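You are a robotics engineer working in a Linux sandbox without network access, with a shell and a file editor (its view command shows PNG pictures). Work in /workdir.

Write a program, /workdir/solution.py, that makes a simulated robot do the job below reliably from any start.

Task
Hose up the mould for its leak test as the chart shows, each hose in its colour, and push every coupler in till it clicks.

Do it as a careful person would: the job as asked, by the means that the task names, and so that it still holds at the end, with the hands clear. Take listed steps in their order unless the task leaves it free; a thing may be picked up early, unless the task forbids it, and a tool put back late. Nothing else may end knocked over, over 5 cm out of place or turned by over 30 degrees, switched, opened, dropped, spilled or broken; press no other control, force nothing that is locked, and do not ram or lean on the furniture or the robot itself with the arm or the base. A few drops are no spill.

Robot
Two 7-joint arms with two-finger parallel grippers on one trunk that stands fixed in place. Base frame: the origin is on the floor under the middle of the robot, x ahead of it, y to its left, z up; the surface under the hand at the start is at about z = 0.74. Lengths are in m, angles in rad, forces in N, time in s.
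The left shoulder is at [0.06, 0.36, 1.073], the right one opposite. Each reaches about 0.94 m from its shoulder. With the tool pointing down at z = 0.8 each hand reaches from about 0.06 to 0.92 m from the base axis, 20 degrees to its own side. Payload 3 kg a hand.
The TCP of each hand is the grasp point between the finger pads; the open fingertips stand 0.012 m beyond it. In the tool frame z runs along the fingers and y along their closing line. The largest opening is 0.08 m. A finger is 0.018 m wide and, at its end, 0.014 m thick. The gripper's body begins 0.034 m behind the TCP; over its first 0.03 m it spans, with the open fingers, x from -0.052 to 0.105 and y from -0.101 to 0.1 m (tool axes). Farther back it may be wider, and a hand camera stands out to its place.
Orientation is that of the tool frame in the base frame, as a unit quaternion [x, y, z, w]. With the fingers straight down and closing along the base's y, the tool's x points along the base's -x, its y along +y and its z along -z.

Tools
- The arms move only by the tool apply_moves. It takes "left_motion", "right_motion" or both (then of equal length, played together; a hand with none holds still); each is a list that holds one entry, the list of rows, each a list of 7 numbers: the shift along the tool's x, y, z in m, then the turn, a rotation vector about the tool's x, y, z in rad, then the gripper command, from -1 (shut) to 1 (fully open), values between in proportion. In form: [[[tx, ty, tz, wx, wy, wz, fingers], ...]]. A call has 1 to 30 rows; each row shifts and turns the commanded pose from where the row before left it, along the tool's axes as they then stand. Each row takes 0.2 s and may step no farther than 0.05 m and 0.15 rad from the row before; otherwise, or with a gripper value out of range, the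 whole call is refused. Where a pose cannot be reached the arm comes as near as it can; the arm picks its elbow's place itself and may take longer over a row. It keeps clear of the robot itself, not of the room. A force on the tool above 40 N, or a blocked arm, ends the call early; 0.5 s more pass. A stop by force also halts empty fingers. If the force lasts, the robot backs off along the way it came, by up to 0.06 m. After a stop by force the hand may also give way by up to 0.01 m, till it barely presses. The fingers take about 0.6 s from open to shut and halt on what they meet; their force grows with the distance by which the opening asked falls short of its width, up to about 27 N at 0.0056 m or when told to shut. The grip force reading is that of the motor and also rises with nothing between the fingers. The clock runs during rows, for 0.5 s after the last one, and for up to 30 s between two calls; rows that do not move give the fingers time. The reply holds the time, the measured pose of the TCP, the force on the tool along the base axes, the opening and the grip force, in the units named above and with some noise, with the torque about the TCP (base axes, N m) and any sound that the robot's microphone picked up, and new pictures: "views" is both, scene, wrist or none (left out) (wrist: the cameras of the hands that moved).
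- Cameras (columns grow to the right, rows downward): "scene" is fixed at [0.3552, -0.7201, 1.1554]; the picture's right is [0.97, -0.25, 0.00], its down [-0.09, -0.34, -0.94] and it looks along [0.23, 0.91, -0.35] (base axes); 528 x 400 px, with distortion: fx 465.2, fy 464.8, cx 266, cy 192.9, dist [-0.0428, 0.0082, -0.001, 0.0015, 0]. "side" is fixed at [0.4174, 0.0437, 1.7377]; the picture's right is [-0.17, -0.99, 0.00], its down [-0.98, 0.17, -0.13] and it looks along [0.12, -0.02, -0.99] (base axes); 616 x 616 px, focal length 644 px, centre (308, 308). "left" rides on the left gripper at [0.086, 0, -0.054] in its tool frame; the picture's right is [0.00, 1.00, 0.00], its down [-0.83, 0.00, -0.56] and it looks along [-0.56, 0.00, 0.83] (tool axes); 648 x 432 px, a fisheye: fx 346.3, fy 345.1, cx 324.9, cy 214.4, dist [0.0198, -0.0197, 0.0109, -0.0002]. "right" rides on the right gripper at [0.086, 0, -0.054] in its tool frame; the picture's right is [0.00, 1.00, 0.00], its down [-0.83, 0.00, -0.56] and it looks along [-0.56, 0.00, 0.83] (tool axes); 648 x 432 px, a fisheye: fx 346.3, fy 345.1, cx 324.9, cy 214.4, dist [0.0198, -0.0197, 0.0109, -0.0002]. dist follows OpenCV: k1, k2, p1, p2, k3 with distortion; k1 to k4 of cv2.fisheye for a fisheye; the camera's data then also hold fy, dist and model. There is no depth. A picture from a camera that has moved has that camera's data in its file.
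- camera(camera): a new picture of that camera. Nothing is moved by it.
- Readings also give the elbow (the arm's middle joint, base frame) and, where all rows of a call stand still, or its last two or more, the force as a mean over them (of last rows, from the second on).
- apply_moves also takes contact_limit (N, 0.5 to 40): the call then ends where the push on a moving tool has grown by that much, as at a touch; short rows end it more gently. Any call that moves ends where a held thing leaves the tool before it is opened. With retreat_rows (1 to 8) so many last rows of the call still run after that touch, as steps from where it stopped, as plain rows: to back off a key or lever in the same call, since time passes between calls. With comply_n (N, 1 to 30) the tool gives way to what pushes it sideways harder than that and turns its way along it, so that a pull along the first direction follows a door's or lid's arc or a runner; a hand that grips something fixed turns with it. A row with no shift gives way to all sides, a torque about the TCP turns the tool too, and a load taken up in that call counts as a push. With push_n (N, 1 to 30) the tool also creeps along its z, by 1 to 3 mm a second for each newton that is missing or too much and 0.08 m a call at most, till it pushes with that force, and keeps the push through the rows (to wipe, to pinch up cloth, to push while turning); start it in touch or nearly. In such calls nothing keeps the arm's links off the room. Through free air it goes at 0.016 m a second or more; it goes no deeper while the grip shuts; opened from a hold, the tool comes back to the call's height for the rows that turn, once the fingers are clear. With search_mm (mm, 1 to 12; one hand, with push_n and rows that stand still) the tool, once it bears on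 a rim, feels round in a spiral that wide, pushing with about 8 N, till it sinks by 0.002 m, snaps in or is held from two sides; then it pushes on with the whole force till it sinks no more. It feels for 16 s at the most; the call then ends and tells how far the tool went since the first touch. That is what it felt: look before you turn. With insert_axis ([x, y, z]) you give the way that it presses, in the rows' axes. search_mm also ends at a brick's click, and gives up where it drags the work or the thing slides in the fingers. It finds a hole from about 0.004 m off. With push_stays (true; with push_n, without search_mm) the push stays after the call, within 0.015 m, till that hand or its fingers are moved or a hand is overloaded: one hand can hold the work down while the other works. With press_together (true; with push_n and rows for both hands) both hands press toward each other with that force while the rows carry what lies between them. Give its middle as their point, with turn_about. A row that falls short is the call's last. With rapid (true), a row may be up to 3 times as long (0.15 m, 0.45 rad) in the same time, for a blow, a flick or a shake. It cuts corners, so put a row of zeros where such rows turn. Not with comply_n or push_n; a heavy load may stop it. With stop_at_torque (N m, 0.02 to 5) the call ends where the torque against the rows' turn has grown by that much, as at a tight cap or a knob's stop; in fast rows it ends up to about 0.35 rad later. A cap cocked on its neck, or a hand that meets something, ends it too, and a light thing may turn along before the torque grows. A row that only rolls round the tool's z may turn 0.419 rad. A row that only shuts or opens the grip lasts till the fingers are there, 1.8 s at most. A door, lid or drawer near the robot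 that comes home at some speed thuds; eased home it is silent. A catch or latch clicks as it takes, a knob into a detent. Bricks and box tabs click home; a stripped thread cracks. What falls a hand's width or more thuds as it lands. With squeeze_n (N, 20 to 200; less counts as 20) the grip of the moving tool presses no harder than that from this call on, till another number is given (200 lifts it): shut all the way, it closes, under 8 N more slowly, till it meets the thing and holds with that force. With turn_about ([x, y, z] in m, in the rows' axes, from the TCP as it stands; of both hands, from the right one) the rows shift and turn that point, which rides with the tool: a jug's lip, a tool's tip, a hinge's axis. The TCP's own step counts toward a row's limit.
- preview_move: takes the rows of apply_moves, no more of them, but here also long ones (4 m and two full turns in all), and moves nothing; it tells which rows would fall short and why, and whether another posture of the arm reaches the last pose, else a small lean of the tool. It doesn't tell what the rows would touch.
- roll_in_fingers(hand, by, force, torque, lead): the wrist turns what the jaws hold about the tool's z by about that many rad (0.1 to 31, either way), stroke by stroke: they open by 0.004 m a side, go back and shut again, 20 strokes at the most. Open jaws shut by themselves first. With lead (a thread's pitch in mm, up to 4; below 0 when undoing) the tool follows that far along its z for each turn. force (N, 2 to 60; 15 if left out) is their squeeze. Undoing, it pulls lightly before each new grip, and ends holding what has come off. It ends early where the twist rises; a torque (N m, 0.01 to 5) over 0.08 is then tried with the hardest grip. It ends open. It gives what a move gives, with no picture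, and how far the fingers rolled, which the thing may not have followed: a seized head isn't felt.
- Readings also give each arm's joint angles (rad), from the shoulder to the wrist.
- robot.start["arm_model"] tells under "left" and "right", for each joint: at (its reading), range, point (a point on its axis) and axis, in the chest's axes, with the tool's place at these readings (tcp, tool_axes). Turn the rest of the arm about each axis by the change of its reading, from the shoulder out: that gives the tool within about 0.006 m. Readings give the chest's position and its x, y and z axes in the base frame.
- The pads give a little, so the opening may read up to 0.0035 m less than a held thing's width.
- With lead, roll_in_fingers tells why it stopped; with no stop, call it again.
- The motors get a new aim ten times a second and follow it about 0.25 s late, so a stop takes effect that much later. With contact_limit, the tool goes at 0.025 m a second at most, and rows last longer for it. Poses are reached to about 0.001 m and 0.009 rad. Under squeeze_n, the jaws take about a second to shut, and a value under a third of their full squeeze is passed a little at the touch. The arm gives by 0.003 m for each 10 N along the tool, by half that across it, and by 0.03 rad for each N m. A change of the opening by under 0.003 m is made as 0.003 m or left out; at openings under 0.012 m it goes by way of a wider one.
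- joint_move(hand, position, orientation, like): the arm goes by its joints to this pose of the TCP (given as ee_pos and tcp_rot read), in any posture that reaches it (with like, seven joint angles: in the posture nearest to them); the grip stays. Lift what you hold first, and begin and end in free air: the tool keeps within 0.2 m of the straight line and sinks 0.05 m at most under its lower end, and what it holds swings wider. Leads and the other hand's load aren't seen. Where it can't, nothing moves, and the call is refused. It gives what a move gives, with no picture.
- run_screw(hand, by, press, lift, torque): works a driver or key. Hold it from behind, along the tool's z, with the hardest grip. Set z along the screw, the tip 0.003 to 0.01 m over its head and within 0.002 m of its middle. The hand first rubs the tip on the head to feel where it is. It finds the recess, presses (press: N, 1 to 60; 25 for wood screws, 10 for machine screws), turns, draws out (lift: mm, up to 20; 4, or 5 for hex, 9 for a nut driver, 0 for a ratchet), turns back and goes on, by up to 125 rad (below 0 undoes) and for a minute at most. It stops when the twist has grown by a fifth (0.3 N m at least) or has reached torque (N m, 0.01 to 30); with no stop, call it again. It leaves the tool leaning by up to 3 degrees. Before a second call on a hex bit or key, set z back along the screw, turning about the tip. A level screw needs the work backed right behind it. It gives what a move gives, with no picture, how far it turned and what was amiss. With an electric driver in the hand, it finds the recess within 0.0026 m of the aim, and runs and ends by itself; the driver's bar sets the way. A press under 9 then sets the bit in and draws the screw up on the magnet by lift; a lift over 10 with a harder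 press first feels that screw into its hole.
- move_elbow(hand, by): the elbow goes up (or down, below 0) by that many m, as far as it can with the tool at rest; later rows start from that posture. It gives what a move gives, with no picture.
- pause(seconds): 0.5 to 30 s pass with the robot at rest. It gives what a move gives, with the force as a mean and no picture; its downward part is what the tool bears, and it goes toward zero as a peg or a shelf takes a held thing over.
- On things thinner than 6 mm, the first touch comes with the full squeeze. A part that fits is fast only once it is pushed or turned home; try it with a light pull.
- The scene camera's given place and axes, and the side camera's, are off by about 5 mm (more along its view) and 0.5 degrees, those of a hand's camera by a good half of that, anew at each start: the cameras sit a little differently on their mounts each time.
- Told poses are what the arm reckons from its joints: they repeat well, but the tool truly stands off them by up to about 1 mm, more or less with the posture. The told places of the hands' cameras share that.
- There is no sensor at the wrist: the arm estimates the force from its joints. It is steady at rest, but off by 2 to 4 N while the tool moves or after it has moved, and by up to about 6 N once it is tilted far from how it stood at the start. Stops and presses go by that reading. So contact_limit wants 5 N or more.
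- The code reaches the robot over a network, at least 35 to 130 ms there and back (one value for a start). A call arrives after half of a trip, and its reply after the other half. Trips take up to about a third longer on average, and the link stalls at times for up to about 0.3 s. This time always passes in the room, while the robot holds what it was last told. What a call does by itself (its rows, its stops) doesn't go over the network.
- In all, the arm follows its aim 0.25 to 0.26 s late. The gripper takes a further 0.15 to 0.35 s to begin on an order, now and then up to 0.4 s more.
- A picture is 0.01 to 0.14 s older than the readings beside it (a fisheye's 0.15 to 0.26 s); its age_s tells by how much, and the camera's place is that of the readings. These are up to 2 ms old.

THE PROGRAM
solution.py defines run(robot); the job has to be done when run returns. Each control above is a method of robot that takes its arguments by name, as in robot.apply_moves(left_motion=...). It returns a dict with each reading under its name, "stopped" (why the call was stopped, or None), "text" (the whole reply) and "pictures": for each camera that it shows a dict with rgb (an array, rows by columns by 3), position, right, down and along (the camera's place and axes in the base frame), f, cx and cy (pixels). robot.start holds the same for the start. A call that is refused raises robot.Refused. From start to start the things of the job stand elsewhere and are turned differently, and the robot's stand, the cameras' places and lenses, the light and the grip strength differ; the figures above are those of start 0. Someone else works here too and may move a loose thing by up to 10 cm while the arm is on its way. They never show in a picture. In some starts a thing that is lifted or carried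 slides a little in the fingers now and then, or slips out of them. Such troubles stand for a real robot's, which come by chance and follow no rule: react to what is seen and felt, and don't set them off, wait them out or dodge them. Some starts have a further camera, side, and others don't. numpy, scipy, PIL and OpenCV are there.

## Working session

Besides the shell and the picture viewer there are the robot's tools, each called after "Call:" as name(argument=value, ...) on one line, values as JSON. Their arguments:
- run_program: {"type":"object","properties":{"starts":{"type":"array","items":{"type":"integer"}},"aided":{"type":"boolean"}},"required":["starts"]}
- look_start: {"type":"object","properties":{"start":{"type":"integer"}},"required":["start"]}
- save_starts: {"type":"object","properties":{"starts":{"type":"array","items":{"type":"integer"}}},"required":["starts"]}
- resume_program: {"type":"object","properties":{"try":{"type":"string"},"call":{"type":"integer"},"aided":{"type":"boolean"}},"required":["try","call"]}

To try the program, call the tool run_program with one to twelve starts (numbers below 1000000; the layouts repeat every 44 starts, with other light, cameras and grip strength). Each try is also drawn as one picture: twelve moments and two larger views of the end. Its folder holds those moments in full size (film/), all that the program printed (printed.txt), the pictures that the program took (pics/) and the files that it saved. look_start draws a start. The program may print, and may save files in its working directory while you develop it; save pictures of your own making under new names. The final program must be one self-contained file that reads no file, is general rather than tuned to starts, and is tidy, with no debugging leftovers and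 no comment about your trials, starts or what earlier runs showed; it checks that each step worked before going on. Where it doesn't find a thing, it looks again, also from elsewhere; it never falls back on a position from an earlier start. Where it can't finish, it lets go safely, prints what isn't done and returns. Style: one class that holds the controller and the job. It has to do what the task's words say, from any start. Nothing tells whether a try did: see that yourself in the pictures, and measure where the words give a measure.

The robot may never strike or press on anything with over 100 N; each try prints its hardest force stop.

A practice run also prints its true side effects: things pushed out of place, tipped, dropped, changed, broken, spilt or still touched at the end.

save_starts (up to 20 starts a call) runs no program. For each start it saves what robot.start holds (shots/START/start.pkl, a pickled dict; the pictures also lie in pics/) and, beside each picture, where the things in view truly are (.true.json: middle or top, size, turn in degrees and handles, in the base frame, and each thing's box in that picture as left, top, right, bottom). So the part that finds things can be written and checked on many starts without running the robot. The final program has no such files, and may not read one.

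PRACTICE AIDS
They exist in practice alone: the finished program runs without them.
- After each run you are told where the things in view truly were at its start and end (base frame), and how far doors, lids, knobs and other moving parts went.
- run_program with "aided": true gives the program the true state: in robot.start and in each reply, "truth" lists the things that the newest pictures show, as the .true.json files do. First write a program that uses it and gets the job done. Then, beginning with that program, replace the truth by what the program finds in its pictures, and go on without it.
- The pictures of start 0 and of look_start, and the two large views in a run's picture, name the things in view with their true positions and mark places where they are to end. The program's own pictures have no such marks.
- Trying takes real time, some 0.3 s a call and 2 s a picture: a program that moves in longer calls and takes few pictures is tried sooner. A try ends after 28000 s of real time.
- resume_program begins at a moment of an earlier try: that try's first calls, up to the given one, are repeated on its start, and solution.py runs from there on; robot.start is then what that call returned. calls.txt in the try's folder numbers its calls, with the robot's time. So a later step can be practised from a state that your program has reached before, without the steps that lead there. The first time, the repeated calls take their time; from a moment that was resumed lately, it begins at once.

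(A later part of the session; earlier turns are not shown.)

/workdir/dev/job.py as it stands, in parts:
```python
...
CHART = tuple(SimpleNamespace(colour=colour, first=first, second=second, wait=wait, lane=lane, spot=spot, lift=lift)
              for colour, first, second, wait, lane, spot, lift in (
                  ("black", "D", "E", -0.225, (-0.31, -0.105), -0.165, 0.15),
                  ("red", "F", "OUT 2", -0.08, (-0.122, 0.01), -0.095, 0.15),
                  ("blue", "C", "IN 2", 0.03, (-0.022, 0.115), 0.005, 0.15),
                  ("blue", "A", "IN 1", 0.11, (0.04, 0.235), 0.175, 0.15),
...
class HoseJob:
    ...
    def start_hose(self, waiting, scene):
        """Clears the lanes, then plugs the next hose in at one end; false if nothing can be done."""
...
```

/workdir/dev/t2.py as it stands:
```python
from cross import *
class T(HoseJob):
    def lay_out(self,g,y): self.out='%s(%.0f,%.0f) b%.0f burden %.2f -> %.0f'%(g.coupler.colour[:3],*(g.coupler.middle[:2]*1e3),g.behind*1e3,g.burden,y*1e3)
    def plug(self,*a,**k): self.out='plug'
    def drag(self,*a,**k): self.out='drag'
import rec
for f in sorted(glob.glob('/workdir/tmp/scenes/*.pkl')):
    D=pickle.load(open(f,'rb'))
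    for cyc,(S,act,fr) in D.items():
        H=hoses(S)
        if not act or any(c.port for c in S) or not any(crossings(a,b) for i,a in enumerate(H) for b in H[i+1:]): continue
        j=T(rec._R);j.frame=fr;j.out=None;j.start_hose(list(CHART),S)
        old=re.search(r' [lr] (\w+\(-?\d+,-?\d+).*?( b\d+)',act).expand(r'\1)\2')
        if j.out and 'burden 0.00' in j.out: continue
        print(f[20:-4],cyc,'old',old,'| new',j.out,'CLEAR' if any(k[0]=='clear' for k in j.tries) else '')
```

```bash
cd /workdir; cat src/70_act.py src/20_move.py
```

```text
    # ------------------------------------------------------------------ handling a hose

    @staticmethod
    def way_out(grasp, length):
        """The poses by which the fingers leave a grasp, ending that far up along the tool."""
        return [(grasp.place + share * grasp.slant - rise * grasp.tool[:, 2], grasp.tool)
                for share, rise in ((0, 0.014), (1, 0.028), (1, length))]

    def take(self, grasp):
        """Grasps as planned if the coupler still lies there; true if the fingers then hold what they should."""
        hand, coupler, self.heard = grasp.hand, grasp.coupler, ""
        low, middle, over = self.way_out(grasp, 0.075)
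        self.opening[hand] = grasp.opening
        reply = self.free_move(hand, [(over[0] + 0.09 * Z, grasp.tool), over], rest=2, views="wrist")
        if reply["stopped"] or not self.still_there(self.view(hand, reply), grasp):
            return False
        last = [(grasp.place + rise * Z, grasp.tool) for rise in (0.003, 0.002, 0.001, 0.0)]
        self.free_move(hand, [middle, low] + last, step=0.01, contact_limit=12)
        if self.pose(hand)[0][2] > grasp.place[2] + 0.0025:
            self.note_snag(grasp)
        else:
            self.set_fingers(hand, 0.0)
            on_sleeve = grasp.behind < -SLEEVE_REAR
            if (0.0132 < self.width(hand) < 0.0165) if on_sleeve else (0.003 < self.width(hand) < 0.011):
                grasp.tip = (coupler.middle + TIP * coupler.axis - self.pose(hand)[0]) @ grasp.tool
                return True
            self.note_snag(grasp)
            self.set_fingers(hand, grasp.opening)
        self.free_move(hand, [middle, over], step=0.02)
        return False

    def still_there(self, view, grasp):
        """Whether a close picture shows the coupler or hose where the survey had it."""
        views, coupler = [self.add_shares(view)], grasp.coupler
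        if grasp.behind > -SLEEVE_REAR:
            beads = self.beads(coupler, 0.75)
            points = beads[np.abs(beads[:, 5] - grasp.behind) < 0.02, :3]
            return self.hose_likeness(views, points, coupler.colour).mean() > 0.0
        found = self.fit_coupler(views, coupler.pose, coupler.colour, (0.003, 0.002, 0.0, 0.05, 0.0))
        shift = (found.middle - coupler.middle) @ turn(coupler.yaw * Z)
        return found.score > 0.3 and abs(shift[0]) < 0.007 and abs(shift[1]) < 0.003

    def note_snag(self, grasp):
        """Marks where the fingertips came down in vain, so that the next grasp is another."""
        tips = [grasp.place + 0.01 * grasp.tool[:, 2] + side * (grasp.opening / 2 + 0.012) * grasp.tool[:, 1]
                for side in (-1, 1)]
        self.snags.append(np.array([[*tip, 0.0, 0.0, 1.0] for tip in tips]))

    def holds(self, hand):
        """Whether the shut fingers have something between them."""
        return self.width(hand) > 0.003

    def let_go(self, hand, opening=0.026):
        """Opens the fingers and draws them straight out."""
        self.aim[hand] = self.base_pose(hand)
        self.set_fingers(hand, opening)
        place, tool = self.pose(hand)
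        self.free_move(hand, [(place - 0.07 * tool[:, 2], tool)], step=0.02)

    @staticmethod
    def level(grasp):
        """The tool's axes that point the held coupler at the faces, and the way from the tool to its tip."""
        pitch = grasp.coupler.pose[4] if grasp.behind < -SLEEVE_REAR else 0.0
        tilt = np.arccos(-grasp.tool[2, 2])
        tool = tool_axes(0.0, tilt - pitch)
        rise = (grasp.tool @ grasp.tip)[2] - (grasp.behind + TIP) * np.sin(pitch)
        return tool, np.array([grasp.behind + TIP + rise * np.sin(pitch), 0.0, rise])

    def swing(self, grasp, y, height):
        """Lifts the held end till the other one hangs below it, and lays that one down again beside y."""
        tool, place = self.level(grasp)[0], self.pose(grasp.hand)[0]
        short = grasp.behind - ON_SLEEVE[0]
        ahead = -0.085 + 0.065 * ramp(height, 0.15, 0.3) - 0.5 * short
        back, height = min(place[0] - 0.02, -0.07 - short), height - 0.6 * short
        way = self.way_out(grasp, 0.04) if np.linalg.norm(place - grasp.place) < 0.01 else []
        way += [(np.array([back, place[1], height]), grasp.tool), (np.array([ahead, y, height]), tool),
                (np.array([-0.095 - short, y, 0.13]), tool), (np.array([-0.075 - short, y, CARRY_HEIGHT]), tool)]
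        return not self.move(grasp.hand, way, step=0.018)["stopped"] and self.holds(grasp.hand)

    def put_down(self, grasp, x, y, aside=0.0):
        """Sets the held end on the table, its coupler's middle at x and y, from that far aside, and lets go."""
        hand, (tool, _), x = grasp.hand, self.level(grasp), x - grasp.behind
        if self.holds(hand):
            place = self.pose(hand)[0]
            self.free_move(hand, [(np.array([min(place[0], -0.055), place[1], max(place[2], CARRY_HEIGHT)]), tool),
                                  (np.array([x, y + aside, CARRY_HEIGHT]), tool)], step=0.018)
            self.move(hand, [(np.array([x, y, GRASP_HEIGHT + 0.0005]), tool)], step=0.01, contact_limit=10)
        self.let_go(hand)

    def insert(self, grasp, port):
        """Brings the held coupler before a port and pushes it in; true if it clicked."""
        hand, (tool, tip) = grasp.hand, self.level(grasp)
        front = np.array([-0.008, PORTS[port], PORT_HEIGHT]) - tip
        place = self.pose(hand)[0]
        way = [(np.array([min(place[0], front[0] - 0.007), place[1], CARRY_HEIGHT]), tool),
               (np.array([front[0] - 0.007, front[1], CARRY_HEIGHT]), tool), (front - 0.003 * X, tool)]
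        if self.move(hand, way, step=0.014, rest=2)["stopped"] or not self.holds(hand):
            return False
        self.free_move(hand, [(front, tool), (front + 0.018 * X, tool)], step=0.005, contact_limit=7)
        if self.push_home(grasp, port, front[2]):
            return True
        place, turned = self.pose(hand)
        self.free_move(hand, [(np.array([front[0], *place[1:]]), turned), (front - 0.003 * X, tool)], step=0.008)
        return False

    def depth(self, grasp):
        """How far the held coupler's tip is past the faces."""
        return self.pose(grasp.hand)[0][0] + grasp.behind + TIP

    def push_home(self, grasp, port, height):
        """Feels for the bore if need be, then pushes and rocks the held coupler; true if it clicked.

        With a level coupler the tool would meet the bore at that height; a miss shows the coupler's pitch.
        """
        hand, still, leaning = grasp.hand, [[0.0] * 6], np.zeros(2)
        if self.holds(hand) and self.depth(grasp) < 0.005:
            self.send(hand, still * 5, push_n=23, search_mm=7, insert_axis=self.pose(hand)[1][0].tolist())
        dip = (self.pose(hand)[0][2] - height) / (grasp.behind + TIP)
        for lean in [leaning, *(ROCKING + [np.clip(dip, -0.25, 0.25), 0.0])]:
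            if "snap" in self.heard or not self.holds(hand) or not 0.004 < self.depth(grasp) < 0.021:
                break
            (pitch, yaw), leaning = lean - leaning, lean
            place, tool = self.pose(hand)
            spin = np.array([0.0, -pitch, yaw]) @ tool
            pivot = (np.array([0.005, PORTS[port], PORT_HEIGHT]) - place) @ tool
            self.send(hand, [[0.0, 0.0, 0.0, *(spin / 3)]] * 3 + still * 3, push_n=23,
                      insert_axis=tool[0].tolist(), turn_about=pivot.tolist())
        place, tool = self.pose(hand)
        if self.force(hand)[0] < -8:
            self.move(hand, [(place + 0.00012 * self.force(hand)[0] * X, tool)])
        if "snap" in self.heard:
            self.clicked.add(port)
        return "snap" in self.heard

    def plug(self, grasp, port, hose, first):
        """Takes a coupler to a port of its hose; with the first end, the other is laid down to wait."""
        hand, coupler = grasp.hand, grasp.coupler
        if not self.take(grasp):
            return
        if first:
            ready = self.swing(grasp, hose.wait - np.sign(hose.wait - PORTS[port]) * HANGING_GAP, hose.lift)
        else:
            ready = not self.move(hand, self.way_out(grasp, 0.055), step=0.014)["stopped"]
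        if ready and self.insert(grasp, port):
            self.let_go(hand)
        elif first and self.holds(hand):
            self.swing(grasp, hose.spot, HANGING_HEIGHT)
            self.put_down(grasp, -0.09, hose.spot)
        else:
            self.put_down(grasp, min(coupler.middle[0], -0.06), coupler.middle[1])

    def lay_out(self, grasp, y):
        """Takes a hose by one end, lifts it clear of the others and lays it down with that end at y."""
        if self.take(grasp):
            place, tool = self.pose(grasp.hand)
            if grasp.coupler.port:
                self.move(grasp.hand, [(place - 0.03 * X, tool)], step=0.005)
                self.clicked.discard(grasp.coupler.port)
            # Held by its leg a hose rolls in the fingers, and its other end hangs straight down, not beside it.
            aside = -self.handedness(grasp.coupler) * HANGING_GAP if grasp.behind > -REAR else 0.0
            self.swing(grasp, y + aside, HANGING_HEIGHT)
            self.put_down(grasp, -0.09, y, aside)

    def drag(self, grasp, shift):
        """Draws a hose over the table by that shift."""
        if self.take(grasp):
            lifted = grasp.place + 0.012 * Z
            self.move(grasp.hand, [(lifted, grasp.tool)], step=0.006)
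            self.move(grasp.hand, [(lifted + shift, grasp.tool), (lifted + shift - 0.008 * Z, grasp.tool)],
                      step=0.01, contact_limit=9)
            self.let_go(grasp.hand, 0.02)

    def press(self, grasp):
        """Pushes a coupler home that already sits in its port."""
        if self.take(grasp):
            self.push_home(grasp, grasp.coupler.port, grasp.place[2])
            if self.depth(grasp) > SEATED + TIP - 0.002:
                self.clicked.add(grasp.coupler.port)
            self.let_go(grasp.hand)

    def withdraw(self):
        """Lowers whatever a hand still holds till it rests, lets go of it and parks both hands."""
        for hand in HANDS:
            if self.opening[hand] == 0.0:
                place, tool = self.pose(hand)
                place[0] = min(place[0], -0.06)
                self.free_move(hand, [(place, tool), (np.append(place[:2], GRASP_HEIGHT), tool)],
                               step=0.01, contact_limit=12)
                self.let_go(hand)
            self.park(hand)

    # ------------------------------------------------------------------ moving

    def base_pose(self, hand):
        """Measured place and axes of the tool in the base frame."""
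        return (np.array(self.reading[hand + "_ee_pos"], float),
                Rotation.from_quat(self.reading[hand + "_tcp_rot"]).as_matrix())

    def pose(self, hand):
        """Measured place and axes of the tool in the rig frame."""
        (origin, axes), (place, tool) = self.frame[hand], self.base_pose(hand)
        return (place - origin) @ axes, axes.T @ tool

    def force(self, hand):
        """The force on the tool along the rig's axes."""
        return np.array(self.reading[hand + "_wrist_force"], float) @ self.frame[hand][1]

    def width(self, hand):
        """The measured opening of the fingers."""
        return self.reading[hand + "_grip_width"]

    def send(self, hand, rows, **options):
        """Plays rows of (shift, turn) with the hand's present opening and keeps track of its aim."""
        fingers = float(np.clip(self.opening[hand] / 0.04 - 1.0, -1.0, 1.0))
        motion = [[[*map(float, row), fingers] for row in rows]]
        reply = self.robot.apply_moves(**{hand + "_motion": motion}, **options)
        self.reading.update(reply)
        self.heard += str(reply.get("heard") or "")
        place, tool = self.aim[hand]
        for row in np.array(rows, float):
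            place, tool = place + tool @ row[:3], tool @ turn(row[3:])
        self.aim[hand] = place, tool
        if reply["stopped"] or "push_n" in options:
            self.aim[hand] = self.base_pose(hand)
        return reply

    def rows_to(self, hand, way, step):
        """Rows that take the hand's aim through the poses of a way given in the rig frame."""
        (origin, axes), (place, tool) = self.frame[hand], self.aim[hand]
        rows = []
        for goal, goal_tool in way:
            shift = origin + axes @ goal - place
            spin = Rotation.from_matrix(tool.T @ axes @ goal_tool).as_rotvec()
            count = int(np.ceil(max(np.linalg.norm(shift) / step,
                                    np.linalg.norm(spin) / min(0.14, 7 * step), 1e-9)))
            for _ in range(count):
                rows.append([*(shift @ tool / count), *(spin / count)])
                tool = tool @ turn(spin / count)
            place = place + shift
        return rows

    def move(self, hand, way, step=0.045, rest=0, **options):
        """Goes through the poses of a way; the reply tells whether something stopped it."""
        rows = self.rows_to(hand, way, step) + [[0.0] * 6] * rest
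        views = options.pop("views", "none")
        for first in range(0, len(rows), 30):
            last = first + 30 >= len(rows)
            reply = self.send(hand, rows[first:first + 30], views=views if last else "none", **options)
            if reply["stopped"]:
                break
        return reply

    def free_move(self, hand, way, **options):
        """A move that begins at rest in free air, and so is reckoned from the measured pose."""
        self.aim[hand] = self.base_pose(hand)
        return self.move(hand, way, **options)

    def set_fingers(self, hand, opening):
        """Opens or shuts the fingers with the arm at rest."""
        self.opening[hand] = opening
        self.send(hand, [[0.0] * 6])

    def hand_for(self, y):
        """The hand on whose side of the robot a place along the rig lies."""
        origin, axes = self.frame["left"]
        return "left" if (origin + y * axes[:, 1])[1] > 0 else "right"

    def park(self, hand):
        """Takes the hand up and out to its own side, and unwinds the arm if its joints have drifted."""
        origin, axes = self.frame[hand]
        place, tool = self.pose(hand)
        spot = (np.array([0.66, HANDS[hand] * 0.42, TABLE_LEVEL + 0.28]) - origin) @ axes
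        if np.linalg.norm(place - spot) > 0.03:
            raised = np.array([place[0], place[1], max(place[2], 0.15)])
            self.free_move(hand, [(raised, tool), (spot, tool_axes())])
        if abs(self.reading[hand + "_joint angles"][2]) > 0.3:
            try:
                self.reading.update(self.robot.joint_move(
                    hand=hand, position=(origin + axes @ spot).tolist(), like=ELBOW_UP,
                    orientation=Rotation.from_matrix(axes @ tool_axes()).as_quat().tolist()))
            except self.robot.Refused:
                print(f"The {hand} arm keeps its posture.")
```

```bash
cd /workdir; sed -i "s/=='uncover'/=='clear'/; s/'UNCOVER'/'CLEAR'/" dev/t2.py; cd dev && time OMP_NUM_THREADS=1 timeout 560 python3 t2.py 2>&1 | tail -100
```

```text
016_start13 1 old red(-46,-124) b9 | new blu(-89,110) b131 burden 0.22 -> 175 
016_start13 2 old red(-94,-95) b9 | new blu(-89,110) b140 burden 0.22 -> 175 
016_start13 3 old blu(-89,110) b131 | new blu(-89,110) b131 burden 0.23 -> 175 
016_start13 4 old blu(-67,1) b12 | new blu(-102,156) b77 burden 0.25 -> 175 
016_start13 5 old blu(-80,13) b9 | new blu(-82,162) b104 burden 0.78 -> 175 
016_start13 6 old blu(-90,4) b9 | new blu(-83,162) b113 burden 0.69 -> 175 
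016_start13 7 old blu(-81,160) b77 | new blu(-81,160) b77 burden 0.64 -> 175 
016_start13 8 old blu(-110,172) b104 | new blu(-110,172) b104 burden 0.57 -> 175 
016_start2 2 old red(-78,-119) b9 | new blu(-139,105) b77 burden 0.58 -> 115 
016_start2 3 old blu(-152,121) b77 | new blu(-152,121) b77 burden 0.45 -> 175 
016_start2 4 old blu(-105,183) b9 | new blu(-105,183) b9 burden 0.45 -> 175 
016_start4 2 old blu(-36,5) b12 | new red(-102,-59) b59 burden 0.23 -> -91 CLEAR
016_start4 3 old blu(-77,149) b9 | new blu(-77,149) b9 burden 0.33 -> 175 
016_start6 3 old red(-74,-131) b12 | new red(-74,-131) b68 burden 0.13 -> -95 
016_start6 4 old bla(-130,-219) b9 | new red(-83,-96) b68 burden 0.15 -> -95 
016_start7 3 old red(-118,-115) b6 | new red(-118,-115) b6 burden 0.29 -> -95 
016_start8 2 old blu(-95,-18) b9 | new blu(-95,13) b41 burden 0.31 -> 65 
016_start9 2 old red(-56,-122) b86 | new red(-56,-122) b86 burden 0.65 -> -95 
016_start9 3 old red(-113,-95) b9 | new red(-113,-95) b9 burden 0.69 -> -95 
018_start13 1 old blu(-89,110) b131 | new blu(-89,110) b131 burden 0.22 -> 175 
018_start23 2 old red(-80,-120) b77 | new red(-80,-120) b77 burden 0.06 -> -35 
018_start23 10 old blu(-90,43) b9 | new blu(-90,43) b9 burden 0.44 -> 65 
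018_start25 2 old blu(-72,4) b12 | new blu(-72,4) b12 burden 0.73 -> 65 
018_start8 2 old blu(-96,-17) b41 | new blu(-95,13) b41 burden 0.30 -> 65 
018_start8 3 old red(-97,-58) b68 | new blu(-88,8) b9 burden 0.61 -> 5 
020_start10 2 old blu(-94,-29) b6 | new blu(-94,-29) b6 burden 0.38 -> 5 
020_start15 2 old blu(-117,37) b131 | new blu(-101,2) b59 burden 0.20 -> 115 
020_start19 1 old red(-123,194) b41 | new red(-135,218) b50 burden 0.18 -> 310 
020_start23 2 old red(-80,-120) b68 | new red(-80,-120) b68 burden 0.03 -> -35 
020_start42 3 old blu(-55,-31) b9 | new blu(-55,-31) b9 burden 0.52 -> 5 
020_start8 2 old blu(-96,-18) b41 | new blu(-96,13) b50 burden 0.30 -> 65 
024_start56 3 old blu(-74,119) b9 | new blu(-74,119) b9 burden 0.46 -> 175 
024_start60 3 old blu(-74,123) b9 | new blu(-74,123) b9 burden 0.50 -> 175 
024_start64 1 old blu(-42,106) b131 | new blu(-42,106) b131 burden 0.47 -> 115 
024_start68 1 old red(-75,206) b9 | new red(-95,235) b9 burden 0.24 -> 310 
024_start70 1 old red(-57,221) b59 | new red(-57,221) b59 burden 0.59 -> 310 
024_start72 2 old blu(-62,10) b104 | new blu(-62,10) b104 burden 0.52 -> 65 
024_start72 4 old blu(-99,142) b9 | new blu(-99,142) b9 burden 0.40 -> 175 
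025_start73 2 old blu(-107,80) b104 | new blu(-107,80) b104 burden 0.21 -> 115 
025_start74 1 old red(-77,230) b9 | new red(-77,230) b9 burden 0.75 -> 250 
025_start76 3 old blu(-69,123) b50 | new blu(-69,123) b50 burden 0.44 -> 175 
025_start78 3 old blu(-75,149) b9 | new blu(-75,149) b9 burden 0.51 -> 175 
025_start78 4 old red(-70,-129) b41 | new red(-80,-101) b41 burden 0.50 -> -35 
025_start82 2 old red(-117,-121) b9 | new red(-127,-81) b9 burden 0.38 -> -35 
025_start83 2 old blu(-60,104) b9 | new blu(-60,104) b9 burden 0.25 -> 175 
025_start83 4 old red(-82,-95) b9 | new blu(-88,175) b12 burden 0.28 -> 175 
025_start83 5 old bla(-128,-204) b59 | new blu(-88,175) b12 burden 0.28 -> 175 
025_start83 6 old blu(-88,175) b12 | new blu(-88,175) b12 burden 0.28 -> 175 
025_start85 2 old blu(-128,90) b12 | new blu(-128,90) b12 burden 0.74 -> 115 
025_start87 2 old blu(-123,-3) b122 | new blu(-123,-3) b122 burden 0.31 -> 5 
027_start1104 2 old blu(-37,4) b12 | new red(-102,-60) b50 burden 0.24 -> -91 CLEAR
027_start1104 3 old blu(-76,148) b9 | new blu(-76,148) b9 burden 0.35 -> 175 
027_start1107 3 old red(-139,-78) b6 | new red(-139,-78) b6 burden 0.28 -> -95 
027_start1137 3 old blu(-95,111) b9 | new blu(-95,111) b9 burden 0.46 -> 175 
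030_start2229 2 old blu(-106,80) b104 | new blu(-106,80) b104 burden 0.21 -> 115 
030_start2230 1 old red(-78,229) b9 | new red(-78,229) b9 burden 0.72 -> 250 
030_start2239 2 old blu(-60,104) b9 | new blu(-60,104) b9 burden 0.25 -> 175 
030_start2241 2 old blu(-128,90) b9 | new blu(-128,90) b9 burden 0.75 -> 115 
030_start2241 3 old blu(-152,15) b9 | new blu(-90,114) b9 burden 0.47 -> 115 
030_start2242 3 old blu(-54,-31) b9 | new blu(-54,-31) b9 burden 0.53 -> 5 
030_start2242 6 old bla(-96,-51) b131 | new drag 
030_start2242 8 old bla(-95,-52) b131 | new drag 
030_start2242 10 old bla(-95,-52) b131 | new drag 
030_start2242 13 old bla(-95,-52) b131 | new drag 
030_start2242 16 old bla(-96,-52) b131 | new drag 
030_start2243 2 old blu(-123,-3) b122 | new blu(-123,-3) b122 burden 0.31 -> 5 
real	0m24.873s
user	0m24.141s
sys	0m0.447s
```

```bash
cd /workdir/dev; cat > t3.py <<'E'
from cross import *
class T(HoseJob):
    def lay_out(self,g,y): self.out='%s(%.0f,%.0f) b%.0f burden %.2f -> %.0f'%(g.coupler.colour[:3],*(g.coupler.middle[:2]*1e3),g.behind*1e3,g.burden,y*1e3)
    def plug(self,*a,**k): self.out='plug'
    def drag(self,*a,**k): self.out='drag'
import rec
n=0
for f in sorted(glob.glob('/workdir/tmp/scenes/*.pkl')):
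    D=pickle.load(open(f,'rb'))
    for cyc,(S,act,fr) in D.items():
        if not act or any(c.port for c in S): continue
        j=T(rec._R);j.frame=fr;j.out=None;j.start_hose(list(CHART),S); n+=1
        old=re.search(r' [lr] (\w+\(-?\d+,-?\d+).*?( b\d+)',act).expand(r'\1)\2')
        if any(k[0]=='clear' for k in j.tries) or '2242' in f:
            print(f[20:-4],cyc,'old',old,'| new',j.out,'CLEAR' if any(k[0]=='clear' for k in j.tries) else '')
print(n)
E
time OMP_NUM_THREADS=1 timeout 560 python3 t3.py
```

```text
016_start4 2 old blu(-36,5) b12 | new red(-102,-59) b59 burden 0.23 -> -91 CLEAR
018_start23 23 old blu(-90,8) b9 | new red(-91,252) b113 burden 0.00 -> 175 CLEAR
020_start42 4 old red(-63,-172) b9 | new bla(-212,-229) b9 burden 0.00 -> -250 CLEAR
027_start1104 2 old blu(-37,4) b12 | new red(-102,-60) b50 burden 0.24 -> -91 CLEAR
030_start2242 1 old red(-81,181) b9 | new red(-81,181) b9 burden 0.00 -> 250 
030_start2242 2 old blu(-132,128) b9 | new blu(-132,128) b9 burden 0.00 -> 175 
030_start2242 3 old blu(-54,-31) b9 | new blu(-54,-31) b9 burden 0.53 -> 5 
030_start2242 4 old bla(-211,-229) b9 | new bla(-211,-229) b9 burden 0.00 -> -250 CLEAR
030_start2242 5 old red(-65,-172) b9 | new bla(-96,-51) b9 burden 0.00 -> -190 CLEAR
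030_start2242 6 old bla(-96,-51) b131 | new drag 
030_start2242 8 old bla(-95,-52) b131 | new drag 
030_start2242 10 old bla(-95,-52) b131 | new drag 
030_start2242 13 old bla(-95,-52) b131 | new drag 
030_start2242 16 old bla(-96,-52) b131 | new drag 
338
real	0m37.837s
user	0m37.534s
sys	0m0.079s
```

Call:
run_program(starts=[3342,3386,3304,3307,3324,3329,3306,3328,3323,3311])

```text
start 3342: the program ran to its end; ended at 815 s after 342 calls; force stops 0; side effects: none; picture: runs/031_start3342/film.png
truly, at the start (base frame, m): blue hose middle [0.575, -0.157, 0.744]; blue coupler middle [0.666, -0.093, 0.748], turned -65.0 degrees; blue coupler middle [0.684, -0.131, 0.748], turned -65.0 degrees; blue hose middle [0.51, -0.028, 0.744]; blue coupler middle [0.607, 0.028, 0.748], turned -71.0 degrees; blue coupler middle [0.621, -0.012, 0.748], turned -71.0 degrees; red hose middle [0.548, 0.095, 0.744]; red coupler middle [0.656, 0.123, 0.748], turned -86.0 degrees; red coupler middle [0.658, 0.081, 0.748], turned -86.0 degrees; red hose middle [0.563, -0.261, 0.744]; red coupler middle [0.667, -0.221, 0.748], turned -81.0 degrees; red coupler middle [0.676, -0.271, 0.748], turned -84.0 degrees; black hose middle [0.503, -0.232, 0.75]; black coupler middle [0.563, -0.312, 0.749], turned -156.0 degrees; black coupler middle [0.528, -0.329, 0.749], turned -154.0 degrees; guide bush middle [0.67, 0.28, 0.753], turned -90.0 degrees
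truly, at the end (base frame, m): blue hose middle [0.621, -0.163, 0.77]; blue coupler middle [0.728, -0.11, 0.782], turned -90.0 degrees; blue coupler middle [0.728, -0.215, 0.782], turned -90.0 degrees; blue hose middle [0.624, 0.04, 0.767]; blue coupler middle [0.728, 0.11, 0.782], turned -89.0 degrees; blue coupler middle [0.728, -0.029, 0.782], turned -91.0 degrees; red hose middle [0.621, -0.015, 0.769]; red coupler middle [0.728, 0.04, 0.782], turned -90.0 degrees; red coupler middle [0.728, -0.07, 0.782], turned -90.0 degrees; red hose middle [0.629, -0.243, 0.77]; red coupler middle [0.728, -0.15, 0.782], turned -88.0 degrees; red coupler middle [0.728, -0.334, 0.782], turned -91.0 degrees; black hose middle [0.632, -0.274, 0.767]; black coupler middle [0.728, -0.255, 0.782], turned -90.0 degrees; black coupler middle [0.728, -0.295, 0.782], turned -90.0 degrees; sprue bush middle [0.598, 0.445, 0.759], turned -90.0 degrees

start 3386: the program ran to its end; ended at 815 s after 344 calls; force stops 0; side effects: none; picture: runs/031_start3386/film.png
truly, at the start (base frame, m): blue hose middle [0.575, -0.157, 0.744]; blue coupler middle [0.666, -0.093, 0.748], turned -65.0 degrees; blue coupler middle [0.684, -0.131, 0.748], turned -65.0 degrees; blue hose middle [0.51, -0.028, 0.744]; blue coupler middle [0.607, 0.028, 0.748], turned -71.0 degrees; blue coupler middle [0.621, -0.012, 0.748], turned -71.0 degrees; red hose middle [0.548, 0.095, 0.744]; red coupler middle [0.656, 0.123, 0.748], turned -86.0 degrees; red coupler middle [0.658, 0.081, 0.748], turned -86.0 degrees; red hose middle [0.563, -0.261, 0.744]; red coupler middle [0.667, -0.221, 0.748], turned -81.0 degrees; red coupler middle [0.676, -0.271, 0.748], turned -84.0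 degrees; black hose middle [0.503, -0.232, 0.75]; black coupler middle [0.563, -0.312, 0.749], turned -156.0 degrees; black coupler middle [0.528, -0.329, 0.749], turned -154.0 degrees; guide bush middle [0.67, 0.28, 0.753], turned -90.0 degrees
truly, at the end (base frame, m): blue hose middle [0.621, -0.163, 0.77]; blue coupler middle [0.728, -0.11, 0.782], turned -90.0 degrees; blue coupler middle [0.728, -0.215, 0.782], turned -90.0 degrees; blue hose middle [0.624, 0.04, 0.768]; blue coupler middle [0.728, 0.11, 0.782], turned -89.0 degrees; blue coupler middle [0.728, -0.03, 0.782], turned -90.0 degrees; red hose middle [0.621, -0.015, 0.77]; red coupler middle [0.728, 0.04, 0.782], turned -90.0 degrees; red coupler middle [0.728, -0.07, 0.782], turned -90.0 degrees; red hose middle [0.629, -0.242, 0.77]; red coupler middle [0.728, -0.15, 0.782], turned -89.0 degrees; red coupler middle [0.728, -0.334, 0.782], turned -91.0 degrees; black hose middle [0.632, -0.273, 0.767]; black coupler middle [0.728, -0.255, 0.782], turned -90.0 degrees; black coupler middle [0.728, -0.295, 0.782], turned -90.0 degrees; sprue bush middle [0.598, 0.445, 0.759], turned -90.0 degrees

start 3304: the program ran to its end; ended at 806 s after 339 calls; force stops 1, the hardest at 40 N; side effects: none; picture: runs/031_start3304/film.png
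truly, at the start (base frame, m): blue hose middle [0.595, 0.071, 0.746]; blue coupler middle [0.68, 0.143, 0.748], turned -61.0 degrees; blue coupler middle [0.703, 0.104, 0.748], turned -62.0 degrees; blue hose middle [0.55, 0.244, 0.744]; blue coupler middle [0.662, 0.248, 0.748], turned -99.0 degrees; blue coupler middle [0.655, 0.207, 0.748], turned -99.0 degrees; red hose middle [0.561, 0.329, 0.744]; red coupler middle [0.659, 0.38, 0.748], turned -74.0 degrees; red coupler middle [0.671, 0.34, 0.748], turned -74.0 degrees; red hose middle [0.532, 0.069, 0.751]; red coupler middle [0.637, 0.041, 0.749], turned -116.0 degrees; red coupler middle [0.628, 0.016, 0.749], turned -110.0 degrees; black hose middle [0.552, -0.151, 0.744]; black coupler middle [0.641, -0.105, 0.748], turned -75.0 degrees; black coupler middle [0.652, -0.146, 0.748], turned -75.0 degrees; locating ring middle [0.525, 0.48, 0.745], turned -90.0 degrees
truly, at the end (base frame, m): blue hose middle [0.62, 0.038, 0.775]; blue coupler middle [0.727, -0.015, 0.781], turned 90.0 degrees; blue coupler middle [0.728, 0.09, 0.782], turned 90.0 degrees; blue hose middle [0.624, 0.24, 0.766]; blue coupler middle [0.728, 0.31, 0.782], turned -89.0 degrees; blue coupler middle [0.728, 0.171, 0.782], turned -90.0 degrees; red hose middle [0.621, 0.185, 0.769]; red coupler middle [0.728, 0.24, 0.782], turned -90.0 degrees; red coupler middle [0.728, 0.13, 0.782], turned -90.0 degrees; red hose middle [0.628, -0.043, 0.772]; red coupler middle [0.728, 0.05, 0.782], turned -89.0 degrees; red coupler middle [0.728, -0.134, 0.782], turned -91.0 degrees; black hose middle [0.632, -0.073, 0.769]; black coupler middle [0.728, -0.055, 0.782], turned -90.0 degrees; black coupler middle [0.728, -0.095, 0.782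], turned -90.0 degrees; guide bush middle [0.67, 0.48, 0.753], turned -90.0 degrees

start 3307: the program ran to its end; ended at 923 s after 361 calls; force stops 0; side effects: none; picture: runs/031_start3307/film.png
truly, at the start (base frame, m): blue hose middle [0.628, 0.013, 0.744]; blue coupler middle [0.722, 0.073, 0.748], turned -68.0 degrees; blue coupler middle [0.737, 0.034, 0.748], turned -68.0 degrees; blue hose middle [0.56, 0.137, 0.744]; blue coupler middle [0.669, 0.156, 0.748], turned -91.0 degrees; blue coupler middle [0.669, 0.114, 0.748], turned -91.0 degrees; red hose middle [0.627, 0.23, 0.744]; red coupler middle [0.724, 0.284, 0.748], turned -72.0 degrees; red coupler middle [0.737, 0.244, 0.748], turned -72.0 degrees; red hose middle [0.572, -0.101, 0.751]; red coupler middle [0.65, -0.028, 0.748], turned 138.0 degrees; red coupler middle [0.672, -0.065, 0.748], turned 106.0 degrees; black hose middle [0.597, -0.096, 0.748]; black coupler middle [0.691, -0.132, 0.748], turned -124.0 degrees; black coupler middle [0.662, -0.173, 0.748], turned -126.0 degrees; locating ring middle [0.575, 0.43, 0.745], turned -90.0 degrees
truly, at the end (base frame, m): blue hose middle [0.671, -0.013, 0.771]; blue coupler middle [0.778, 0.04, 0.782], turned -90.0 degrees; blue coupler middle [0.778, -0.065, 0.782], turned -90.0 degrees; blue hose middle [0.674, 0.191, 0.766]; blue coupler middle [0.778, 0.26, 0.782], turned -89.0 degrees; blue coupler middle [0.778, 0.121, 0.782], turned -91.0 degrees; red hose middle [0.671, 0.134, 0.769]; red coupler middle [0.777, 0.19, 0.781], turned -90.0 degrees; red coupler middle [0.778, 0.08, 0.782], turned -90.0 degrees; red hose middle [0.679, -0.093, 0.77]; red coupler middle [0.778, 0.0, 0.782],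 turned -89.0 degrees; red coupler middle [0.778, -0.184, 0.782], turned -91.0 degrees; black hose middle [0.682, -0.124, 0.767]; black coupler middle [0.778, -0.105, 0.782], turned -90.0 degrees; black coupler middle [0.778, -0.145, 0.782], turned -90.0 degrees; guide bush middle [0.72, 0.43, 0.753], turned -90.0 degrees

start 3324: the program ran to its end; ended at 715 s after 297 calls; force stops 0; side effects: none; picture: runs/031_start3324/film.png
truly, at the start (base frame, m): blue hose middle [0.487, 0.017, 0.744]; blue coupler middle [0.579, 0.08, 0.748], turned -66.0 degrees; blue coupler middle [0.596, 0.042, 0.748], turned -66.0 degrees; blue hose middle [0.539, 0.181, 0.747]; blue coupler middle [0.648, 0.175, 0.748], turned -103.0 degrees; blue coupler middle [0.645, 0.148, 0.748], turned -97.0 degrees; red hose middle [0.513, 0.21, 0.746]; red coupler middle [0.594, 0.285, 0.748], turned -58.0 degrees; red coupler middle [0.614, 0.256, 0.748], turned -55.0 degrees; red hose middle [0.519, -0.092, 0.744]; red coupler middle [0.618, -0.041, 0.748], turned -74.0 degrees; red coupler middle [0.629, -0.082, 0.748], turned -74.0 degrees; black hose middle [0.528, -0.172, 0.744]; black coupler middle [0.624, -0.146, 0.748], turned -87.0 degrees; black coupler middle [0.626, -0.188, 0.748], turned -87.0 degrees; locating ring middle [0.475, 0.43, 0.745], turned -90.0 degrees
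truly, at the end (base frame, m): blue hose middle [0.571, -0.013, 0.771]; blue coupler middle [0.678, 0.04, 0.782], turned -90.0 degrees; blue coupler middle [0.678, -0.065, 0.782], turned -90.0 degrees; blue hose middle [0.574, 0.191, 0.768]; blue coupler middle [0.678, 0.26, 0.782], turned -90.0 degrees; blue coupler middle [0.678, 0.12, 0.782], turned -90.0 degrees; red hose middle [0.571, 0.135, 0.77]; red coupler middle [0.678, 0.19, 0.782], turned -90.0 degrees; red coupler middle [0.678, 0.08, 0.782], turned -90.0 degrees; red hose middle [0.579, -0.093, 0.77]; red coupler middle [0.678, 0.0, 0.782], turned -89.0 degrees; red coupler middle [0.678, -0.185, 0.782], turned -91.0 degrees; black hose middle [0.582, -0.124, 0.768]; black coupler middle [0.678, -0.105, 0.782], turned -90.0 degrees; black coupler middle [0.678, -0.145, 0.782], turned -90.0 degrees; guide bush middle [0.62, 0.43, 0.753], turned -90.0 degrees

start 3329: the program ran to its end; ended at 748 s after 307 calls; force stops 0; side effects: none; picture: runs/031_start3329/film.png
truly, at the start (base frame, m): blue hose middle [0.498, 0.069, 0.751]; blue coupler middle [0.594, 0.025, 0.749], turned 72.0 degrees; blue coupler middle [0.57, -0.011, 0.748], turned 36.0 degrees; blue hose middle [0.424, 0.095, 0.748]; blue coupler middle [0.534, 0.115, 0.748], turned -90.0 degrees; blue coupler middle [0.532, 0.08, 0.749], turned -86.0 degrees; red hose middle [0.452, 0.18, 0.744]; red coupler middle [0.535, 0.253, 0.748], turned -60.0 degrees; red coupler middle [0.556, 0.217, 0.748], turned -60.0 degrees; red hose middle [0.461, -0.09, 0.744]; red coupler middle [0.571, -0.074, 0.748], turned -93.0 degrees; red coupler middle [0.569, -0.116, 0.748], turned -92.0 degrees; black hose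 middle [0.451, -0.232, 0.744]; black coupler middle [0.535, -0.179, 0.748], turned -70.0 degrees; black coupler middle [0.55, -0.218, 0.748], turned -69.0 degrees; guide bush middle [0.57, 0.38, 0.753], turned -90.0 degrees
truly, at the end (base frame, m): blue hose middle [0.521, -0.062, 0.777]; blue coupler middle [0.628, -0.115, 0.782], turned 90.0 degrees; blue coupler middle [0.628, -0.01, 0.782], turned 91.0 degrees; blue hose middle [0.524, 0.14, 0.766]; blue coupler middle [0.628, 0.21, 0.782], turned -89.0 degrees; blue coupler middle [0.628, 0.07, 0.782], turned -90.0 degrees; red hose middle [0.521, 0.085, 0.769]; red coupler middle [0.628, 0.14, 0.782], turned -90.0 degrees; red coupler middle [0.628, 0.03, 0.782], turned -90.0 degrees; red hose middle [0.529, -0.143, 0.771]; red coupler middle [0.628, -0.05, 0.782], turned -89.0 degrees; red coupler middle [0.628, -0.235, 0.782], turned -91.0 degrees; black hose middle [0.532, -0.174, 0.767]; black coupler middle [0.628, -0.155, 0.782], turned -90.0 degrees; black coupler middle [0.628, -0.195, 0.782], turned -90.0 degrees; knurled nut middle [0.638, 0.44, 0.748], turned 90.0 degrees

start 3306: the program ran to its end; ended at 726 s after 304 calls; force stops 0; side effects: none; picture: runs/031_start3306/film.png
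truly, at the start (base frame, m): blue hose middle [0.526, 0.076, 0.744]; blue coupler middle [0.621, 0.135, 0.748], turned -69.0 degrees; blue coupler middle [0.636, 0.095, 0.748], turned -69.0 degrees; blue hose middle [0.466, 0.21, 0.744]; blue coupler middle [0.572, 0.243, 0.748], turned -83.0 degrees; blue coupler middle [0.577, 0.201, 0.748], turned -83.0 degrees; red hose middle [0.491, 0.285, 0.744]; red coupler middle [0.585, 0.343, 0.748], turned -69.0 degrees; red coupler middle [0.6, 0.304, 0.748], turned -69.0 degrees; red hose middle [0.506, -0.032, 0.744]; red coupler middle [0.611, 0.008, 0.748], turned -79.0 degrees; red coupler middle [0.616, -0.032, 0.748], turned -78.0 degrees; black hose middle [0.608, -0.054, 0.755]; black coupler middle [0.667, -0.132, 0.749], turned -155.0 degrees; black coupler middle [0.646, -0.145, 0.748], turned -146.0 degrees; locating ring middle [0.475, 0.48, 0.745], turned -90.0 degrees
truly, at the end (base frame, m): blue hose middle [0.571, 0.036, 0.77]; blue coupler middle [0.678, 0.09, 0.782], turned -90.0 degrees; blue coupler middle [0.678, -0.015, 0.782], turned -90.0 degrees; blue hose middle [0.574, 0.24, 0.766]; blue coupler middle [0.678, 0.31, 0.782], turned -89.0 degrees; blue coupler middle [0.678, 0.17, 0.782], turned -90.0 degrees; red hose middle [0.571, 0.185, 0.768]; red coupler middle [0.678, 0.24, 0.782], turned -90.0 degrees; red coupler middle [0.678, 0.13, 0.782], turned -90.0 degrees; red hose middle [0.579, -0.043, 0.77]; red coupler middle [0.678, 0.05, 0.782], turned -89.0 degrees; red coupler middle [0.678, -0.134, 0.782], turned -91.0 degrees; black hose middle [0.582, -0.074, 0.767]; black coupler middle [0.678, -0.055, 0.782], turned -90.0 degrees; black coupler middle [0.678, -0.095,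 0.782], turned -90.0 degrees; guide bush middle [0.62, 0.48, 0.753], turned -90.0 degrees

start 3328: the program ran to its end; ended at 842 s after 343 calls; force stops 0; side effects: none; picture: runs/031_start3328/film.png
truly, at the start (base frame, m): blue hose middle [0.618, 0.094, 0.751]; blue coupler middle [0.711, 0.141, 0.75], turned 124.0 degrees; blue coupler middle [0.726, 0.11, 0.748], turned 93.0 degrees; blue hose middle [0.579, 0.238, 0.744]; blue coupler middle [0.69, 0.243, 0.748], turned -98.0 degrees; blue coupler middle [0.684, 0.201, 0.748], turned -98.0 degrees; red hose middle [0.607, 0.335, 0.744]; red coupler middle [0.707, 0.383, 0.748], turned -75.0 degrees; red coupler middle [0.718, 0.342, 0.748], turned -75.0 degrees; red hose middle [0.568, 0.072, 0.748]; red coupler middle [0.666, 0.024, 0.749], turned -127.0 degrees; red coupler middle [0.651, -0.001, 0.748], turned -120.0 degrees; black hose middle [0.598, -0.126, 0.744]; black coupler middle [0.685, -0.076, 0.748], turned -72.0 degrees; black coupler middle [0.698, -0.116, 0.748], turned -72.0 degrees; locating ring middle [0.575, 0.48, 0.745], turned -90.0 degrees
truly, at the end (base frame, m): blue hose middle [0.671, 0.038, 0.776]; blue coupler middle [0.778, -0.015, 0.782], turned 90.0 degrees; blue coupler middle [0.778, 0.09, 0.782], turned 90.0 degrees; blue hose middle [0.674, 0.24, 0.766]; blue coupler middle [0.778, 0.31, 0.782], turned -89.0 degrees; blue coupler middle [0.778, 0.171, 0.782], turned -90.0 degrees; red hose middle [0.671, 0.185, 0.769]; red coupler middle [0.778, 0.24, 0.781], turned -90.0 degrees; red coupler middle [0.778, 0.13, 0.782], turned -90.0 degrees; red hose middle [0.678, -0.043, 0.771]; red coupler middle [0.778, 0.05, 0.782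], turned -89.0 degrees; red coupler middle [0.778, -0.134, 0.782], turned -91.0 degrees; black hose middle [0.682, -0.074, 0.768]; black coupler middle [0.778, -0.055, 0.782], turned -90.0 degrees; black coupler middle [0.778, -0.095, 0.782], turned -90.0 degrees; guide bush middle [0.72, 0.48, 0.753], turned -90.0 degrees

start 3323: the program ran to its end; ended at 865 s after 355 calls; force stops 0; side effects: none; picture: runs/031_start3323/film.png
truly, at the start (base frame, m): blue hose middle [0.541, 0.112, 0.744]; blue coupler middle [0.649, 0.142, 0.748], turned -85.0 degrees; blue coupler middle [0.652, 0.1, 0.748], turned -85.0 degrees; blue hose middle [0.565, 0.233, 0.744]; blue coupler middle [0.677, 0.229, 0.748], turned -107.0 degrees; blue coupler middle [0.665, 0.189, 0.748], turned -107.0 degrees; red hose middle [0.478, 0.339, 0.744]; red coupler middle [0.584, 0.305, 0.748], turned -119.0 degrees; red coupler middle [0.564, 0.268, 0.748], turned -119.0 degrees; red hose middle [0.551, -0.01, 0.753]; red coupler middle [0.651, 0.019, 0.75], turned 115.0 degrees; red coupler middle [0.659, -0.02, 0.749], turned 77.0 degrees; black hose middle [0.634, -0.02, 0.756]; black coupler middle [0.656, -0.116, 0.75], turned -179.0 degrees; black coupler middle [0.634, -0.117, 0.748], turned -168.0 degrees; locating ring middle [0.525, 0.48, 0.745], turned -90.0 degrees
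truly, at the end (base frame, m): blue hose middle [0.62, 0.036, 0.773]; blue coupler middle [0.728, 0.09, 0.781], turned -90.0 degrees; blue coupler middle [0.728, -0.015, 0.782], turned -90.0 degrees; blue hose middle [0.624, 0.236, 0.767]; blue coupler middle [0.728, 0.31, 0.782], turned -89.0 degrees; blue coupler middle [0.728, 0.17, 0.782], turned -90.0 degrees; red hose middle [0.621, 0.185, 0.77]; red coupler middle [0.728, 0.24, 0.782], turned -90.0 degrees; red coupler middle [0.728, 0.13, 0.782], turned -90.0 degrees; red hose middle [0.628, -0.043, 0.776]; red coupler middle [0.728, -0.134, 0.782], turned 89.0 degrees; red coupler middle [0.728, 0.05, 0.782], turned 92.0 degrees; black hose middle [0.631, -0.074, 0.77]; black coupler middle [0.728, -0.055, 0.782], turned -90.0 degrees; black coupler middle [0.728, -0.095, 0.782], turned -90.0 degrees; guide bush middle [0.67, 0.48, 0.753], turned -90.0 degrees

start 3311: the program ran to its end; ended at 702 s after 298 calls; force stops 0; side effects: none; picture: runs/031_start3311/film.png
truly, at the start (base frame, m): blue hose middle [0.524, -0.067, 0.744]; blue coupler middle [0.635, -0.059, 0.748], turned -97.0 degrees; blue coupler middle [0.631, -0.101, 0.748], turned -97.0 degrees; blue hose middle [0.515, 0.03, 0.744]; blue coupler middle [0.625, 0.044, 0.748], turned -94.0 degrees; blue coupler middle [0.622, 0.002, 0.748], turned -94.0 degrees; red hose middle [0.577, 0.136, 0.744]; red coupler middle [0.685, 0.159, 0.748], turned -89.0 degrees; red coupler middle [0.686, 0.116, 0.748], turned -89.0 degrees; red hose middle [0.586, -0.163, 0.744]; red coupler middle [0.694, -0.19, 0.748], turned -115.0 degrees; red coupler middle [0.676, -0.228, 0.748], turned -115.0 degrees; black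 hose middle [0.598, -0.368, 0.744]; black coupler middle [0.693, -0.338, 0.748], turned -85.0 degrees; black coupler middle [0.697, -0.38, 0.748], turned -84.0 degrees; guide bush middle [0.67, 0.28, 0.753], turned -90.0 degrees
truly, at the end (base frame, m): blue hose middle [0.621, -0.163, 0.771]; blue coupler middle [0.728, -0.11, 0.782], turned -90.0 degrees; blue coupler middle [0.728, -0.215, 0.782], turned -90.0 degrees; blue hose middle [0.624, 0.041, 0.767]; blue coupler middle [0.728, 0.11, 0.782], turned -89.0 degrees; blue coupler middle [0.728, -0.03, 0.782], turned -90.0 degrees; red hose middle [0.621, -0.015, 0.769]; red coupler middle [0.728, 0.04, 0.781], turned -90.0 degrees; red coupler middle [0.728, -0.07, 0.782], turned -90.0 degrees; red hose middle [0.629, -0.243, 0.77]; red coupler middle [0.728, -0.15, 0.782], turned -89.0 degrees; red coupler middle [0.728, -0.334, 0.782], turned -91.0 degrees; black hose middle [0.632, -0.274, 0.767]; black coupler middle [0.728, -0.255, 0.782], turned -90.0 degrees; black coupler middle [0.728, -0.295, 0.782], turned -90.0 degrees; sprue bush middle [0.598, 0.445, 0.759], turned -90.0 degrees
```

```bash
cd /workdir; python3 dev/sum.py '031_*' | tr -d "'j" | cut -c1-900; grep -n -i -B3 -A3 "stop" runs/031_start3304/printed.txt | cut -c1-260 | head -60
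```

```text
3304:  l1r*F40* l2rh l3b l4r D*stop**thud*!s D E F OUT2 C IN2 A IN1 OUT1 B  => t=806 cycles 16 []
3306:  l1r l2b l3rh D E F OUT2 C IN2 A IN1 OUT1 B  => t=726 cycles 14 []
3307:  l1r l2b l3r l4r l5kh l6rh D E F OUT2 C IN2 A IN1 OUT1 B  => t=923 cycles 17 []
3311:  l1r l2r D E F OUT2 C*stop*!s C IN2 A IN1 OUT1 B  => t=702 cycles 14 []
3323:  l1r l2rh d3kh l4bh l5k l6rh D E F OUT2 C IN2 A IN1 OUT1 B  => t=865 cycles 17 []
3324:  l1r l2b l3r D E F OUT2 C IN2 A IN1 OUT1 B  => t=715 cycles 14 []
3328:  l1r l2b l3b l4rh l5bh D E F OUT2 C IN2 A IN1 OUT1 B  => t=842 cycles 16 []
3329:  l1r l2bh l3bh D E F OUT2 C IN2 A IN1 OUT1 B  => t=748 cycles 14 []
3342:  l1r l2b l3b l4k l5r D E F OUT2 C IN2 A IN1 OUT1 B  => t=815 cycles 16 []
3386:  l1r l2b l3b l4k l5r D E F OUT2 C IN2 A IN1 OUT1 B  => t=815 cycles 16 []
```

```bash
cd /workdir; grep -n -i "40 N\|force" runs/031_start3304/calls.txt | cut -c1-300 | head; head -c 1500 runs/031_start3304/calls.txt
```

```text
1 1.8 s apply_moves
2 3.6 s apply_moves
3 6.4 s apply_moves
4 8.1 s apply_moves
5 9.9 s apply_moves
6 12.0 s apply_moves
7 13.8 s apply_moves
8 15.5 s apply_moves
9 17.5 s apply_moves
10 19.5 s apply_moves
11 22.1 s apply_moves
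12 24.8 s apply_moves
13 26.6 s apply_moves
14 28.6 s apply_moves
15 30.4 s apply_moves
16 32.2 s apply_moves
17 34.2 s apply_moves
18 36.2 s apply_moves
19 39.0 s apply_moves
20 40.5 s apply_moves
21 42.3 s apply_moves
22 44.1 s apply_moves
23 45.9 s apply_moves
24 47.6 s apply_moves
25 49.4 s apply_moves
26 52.2 s apply_moves
27 54.5 s apply_moves
28 56.3 s apply_moves
29 58.7 s apply_moves
30 66.3 s apply_moves
31 70.5 s apply_moves
32 71.7 s apply_moves
33 78.2 s apply_moves
34 80.8 s apply_moves
35 82.0 s apply_moves
36 84.9 s apply_moves
37 86.0 s apply_moves
38 87.4 s apply_moves
39 89.1 s apply_moves
40 90.7 s apply_moves
41 92.5 s apply_moves
42 94.3 s apply_moves
43 96.0 s apply_moves
44 97.8 s apply_moves
45 99.6 s apply_moves
46 102.4 s apply_moves
47 104.7 s apply_moves
48 106.5 s apply_moves
49 108.9 s apply_moves
50 116.7 s apply_moves
51 120.8 s apply_moves
52 122.0 s apply_moves
53 128.6 s apply_moves
54 131.7 s apply_moves
55 132.9 s apply_moves
56 136.7 s apply_moves
57 137.9 s apply_moves
58 139.2 s apply_moves
59 142.2 s apply_moves
60 144.3 s apply_moves
61 146.1 s apply_moves
62 147.8 s apply_moves
63 149.6 s apply_moves
64 151.4 s apply_moves
65 153.2 s apply_moves
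66 156.1 s apply_moves
67 158.4 s apply_moves
68 160.2 s apply_m
```

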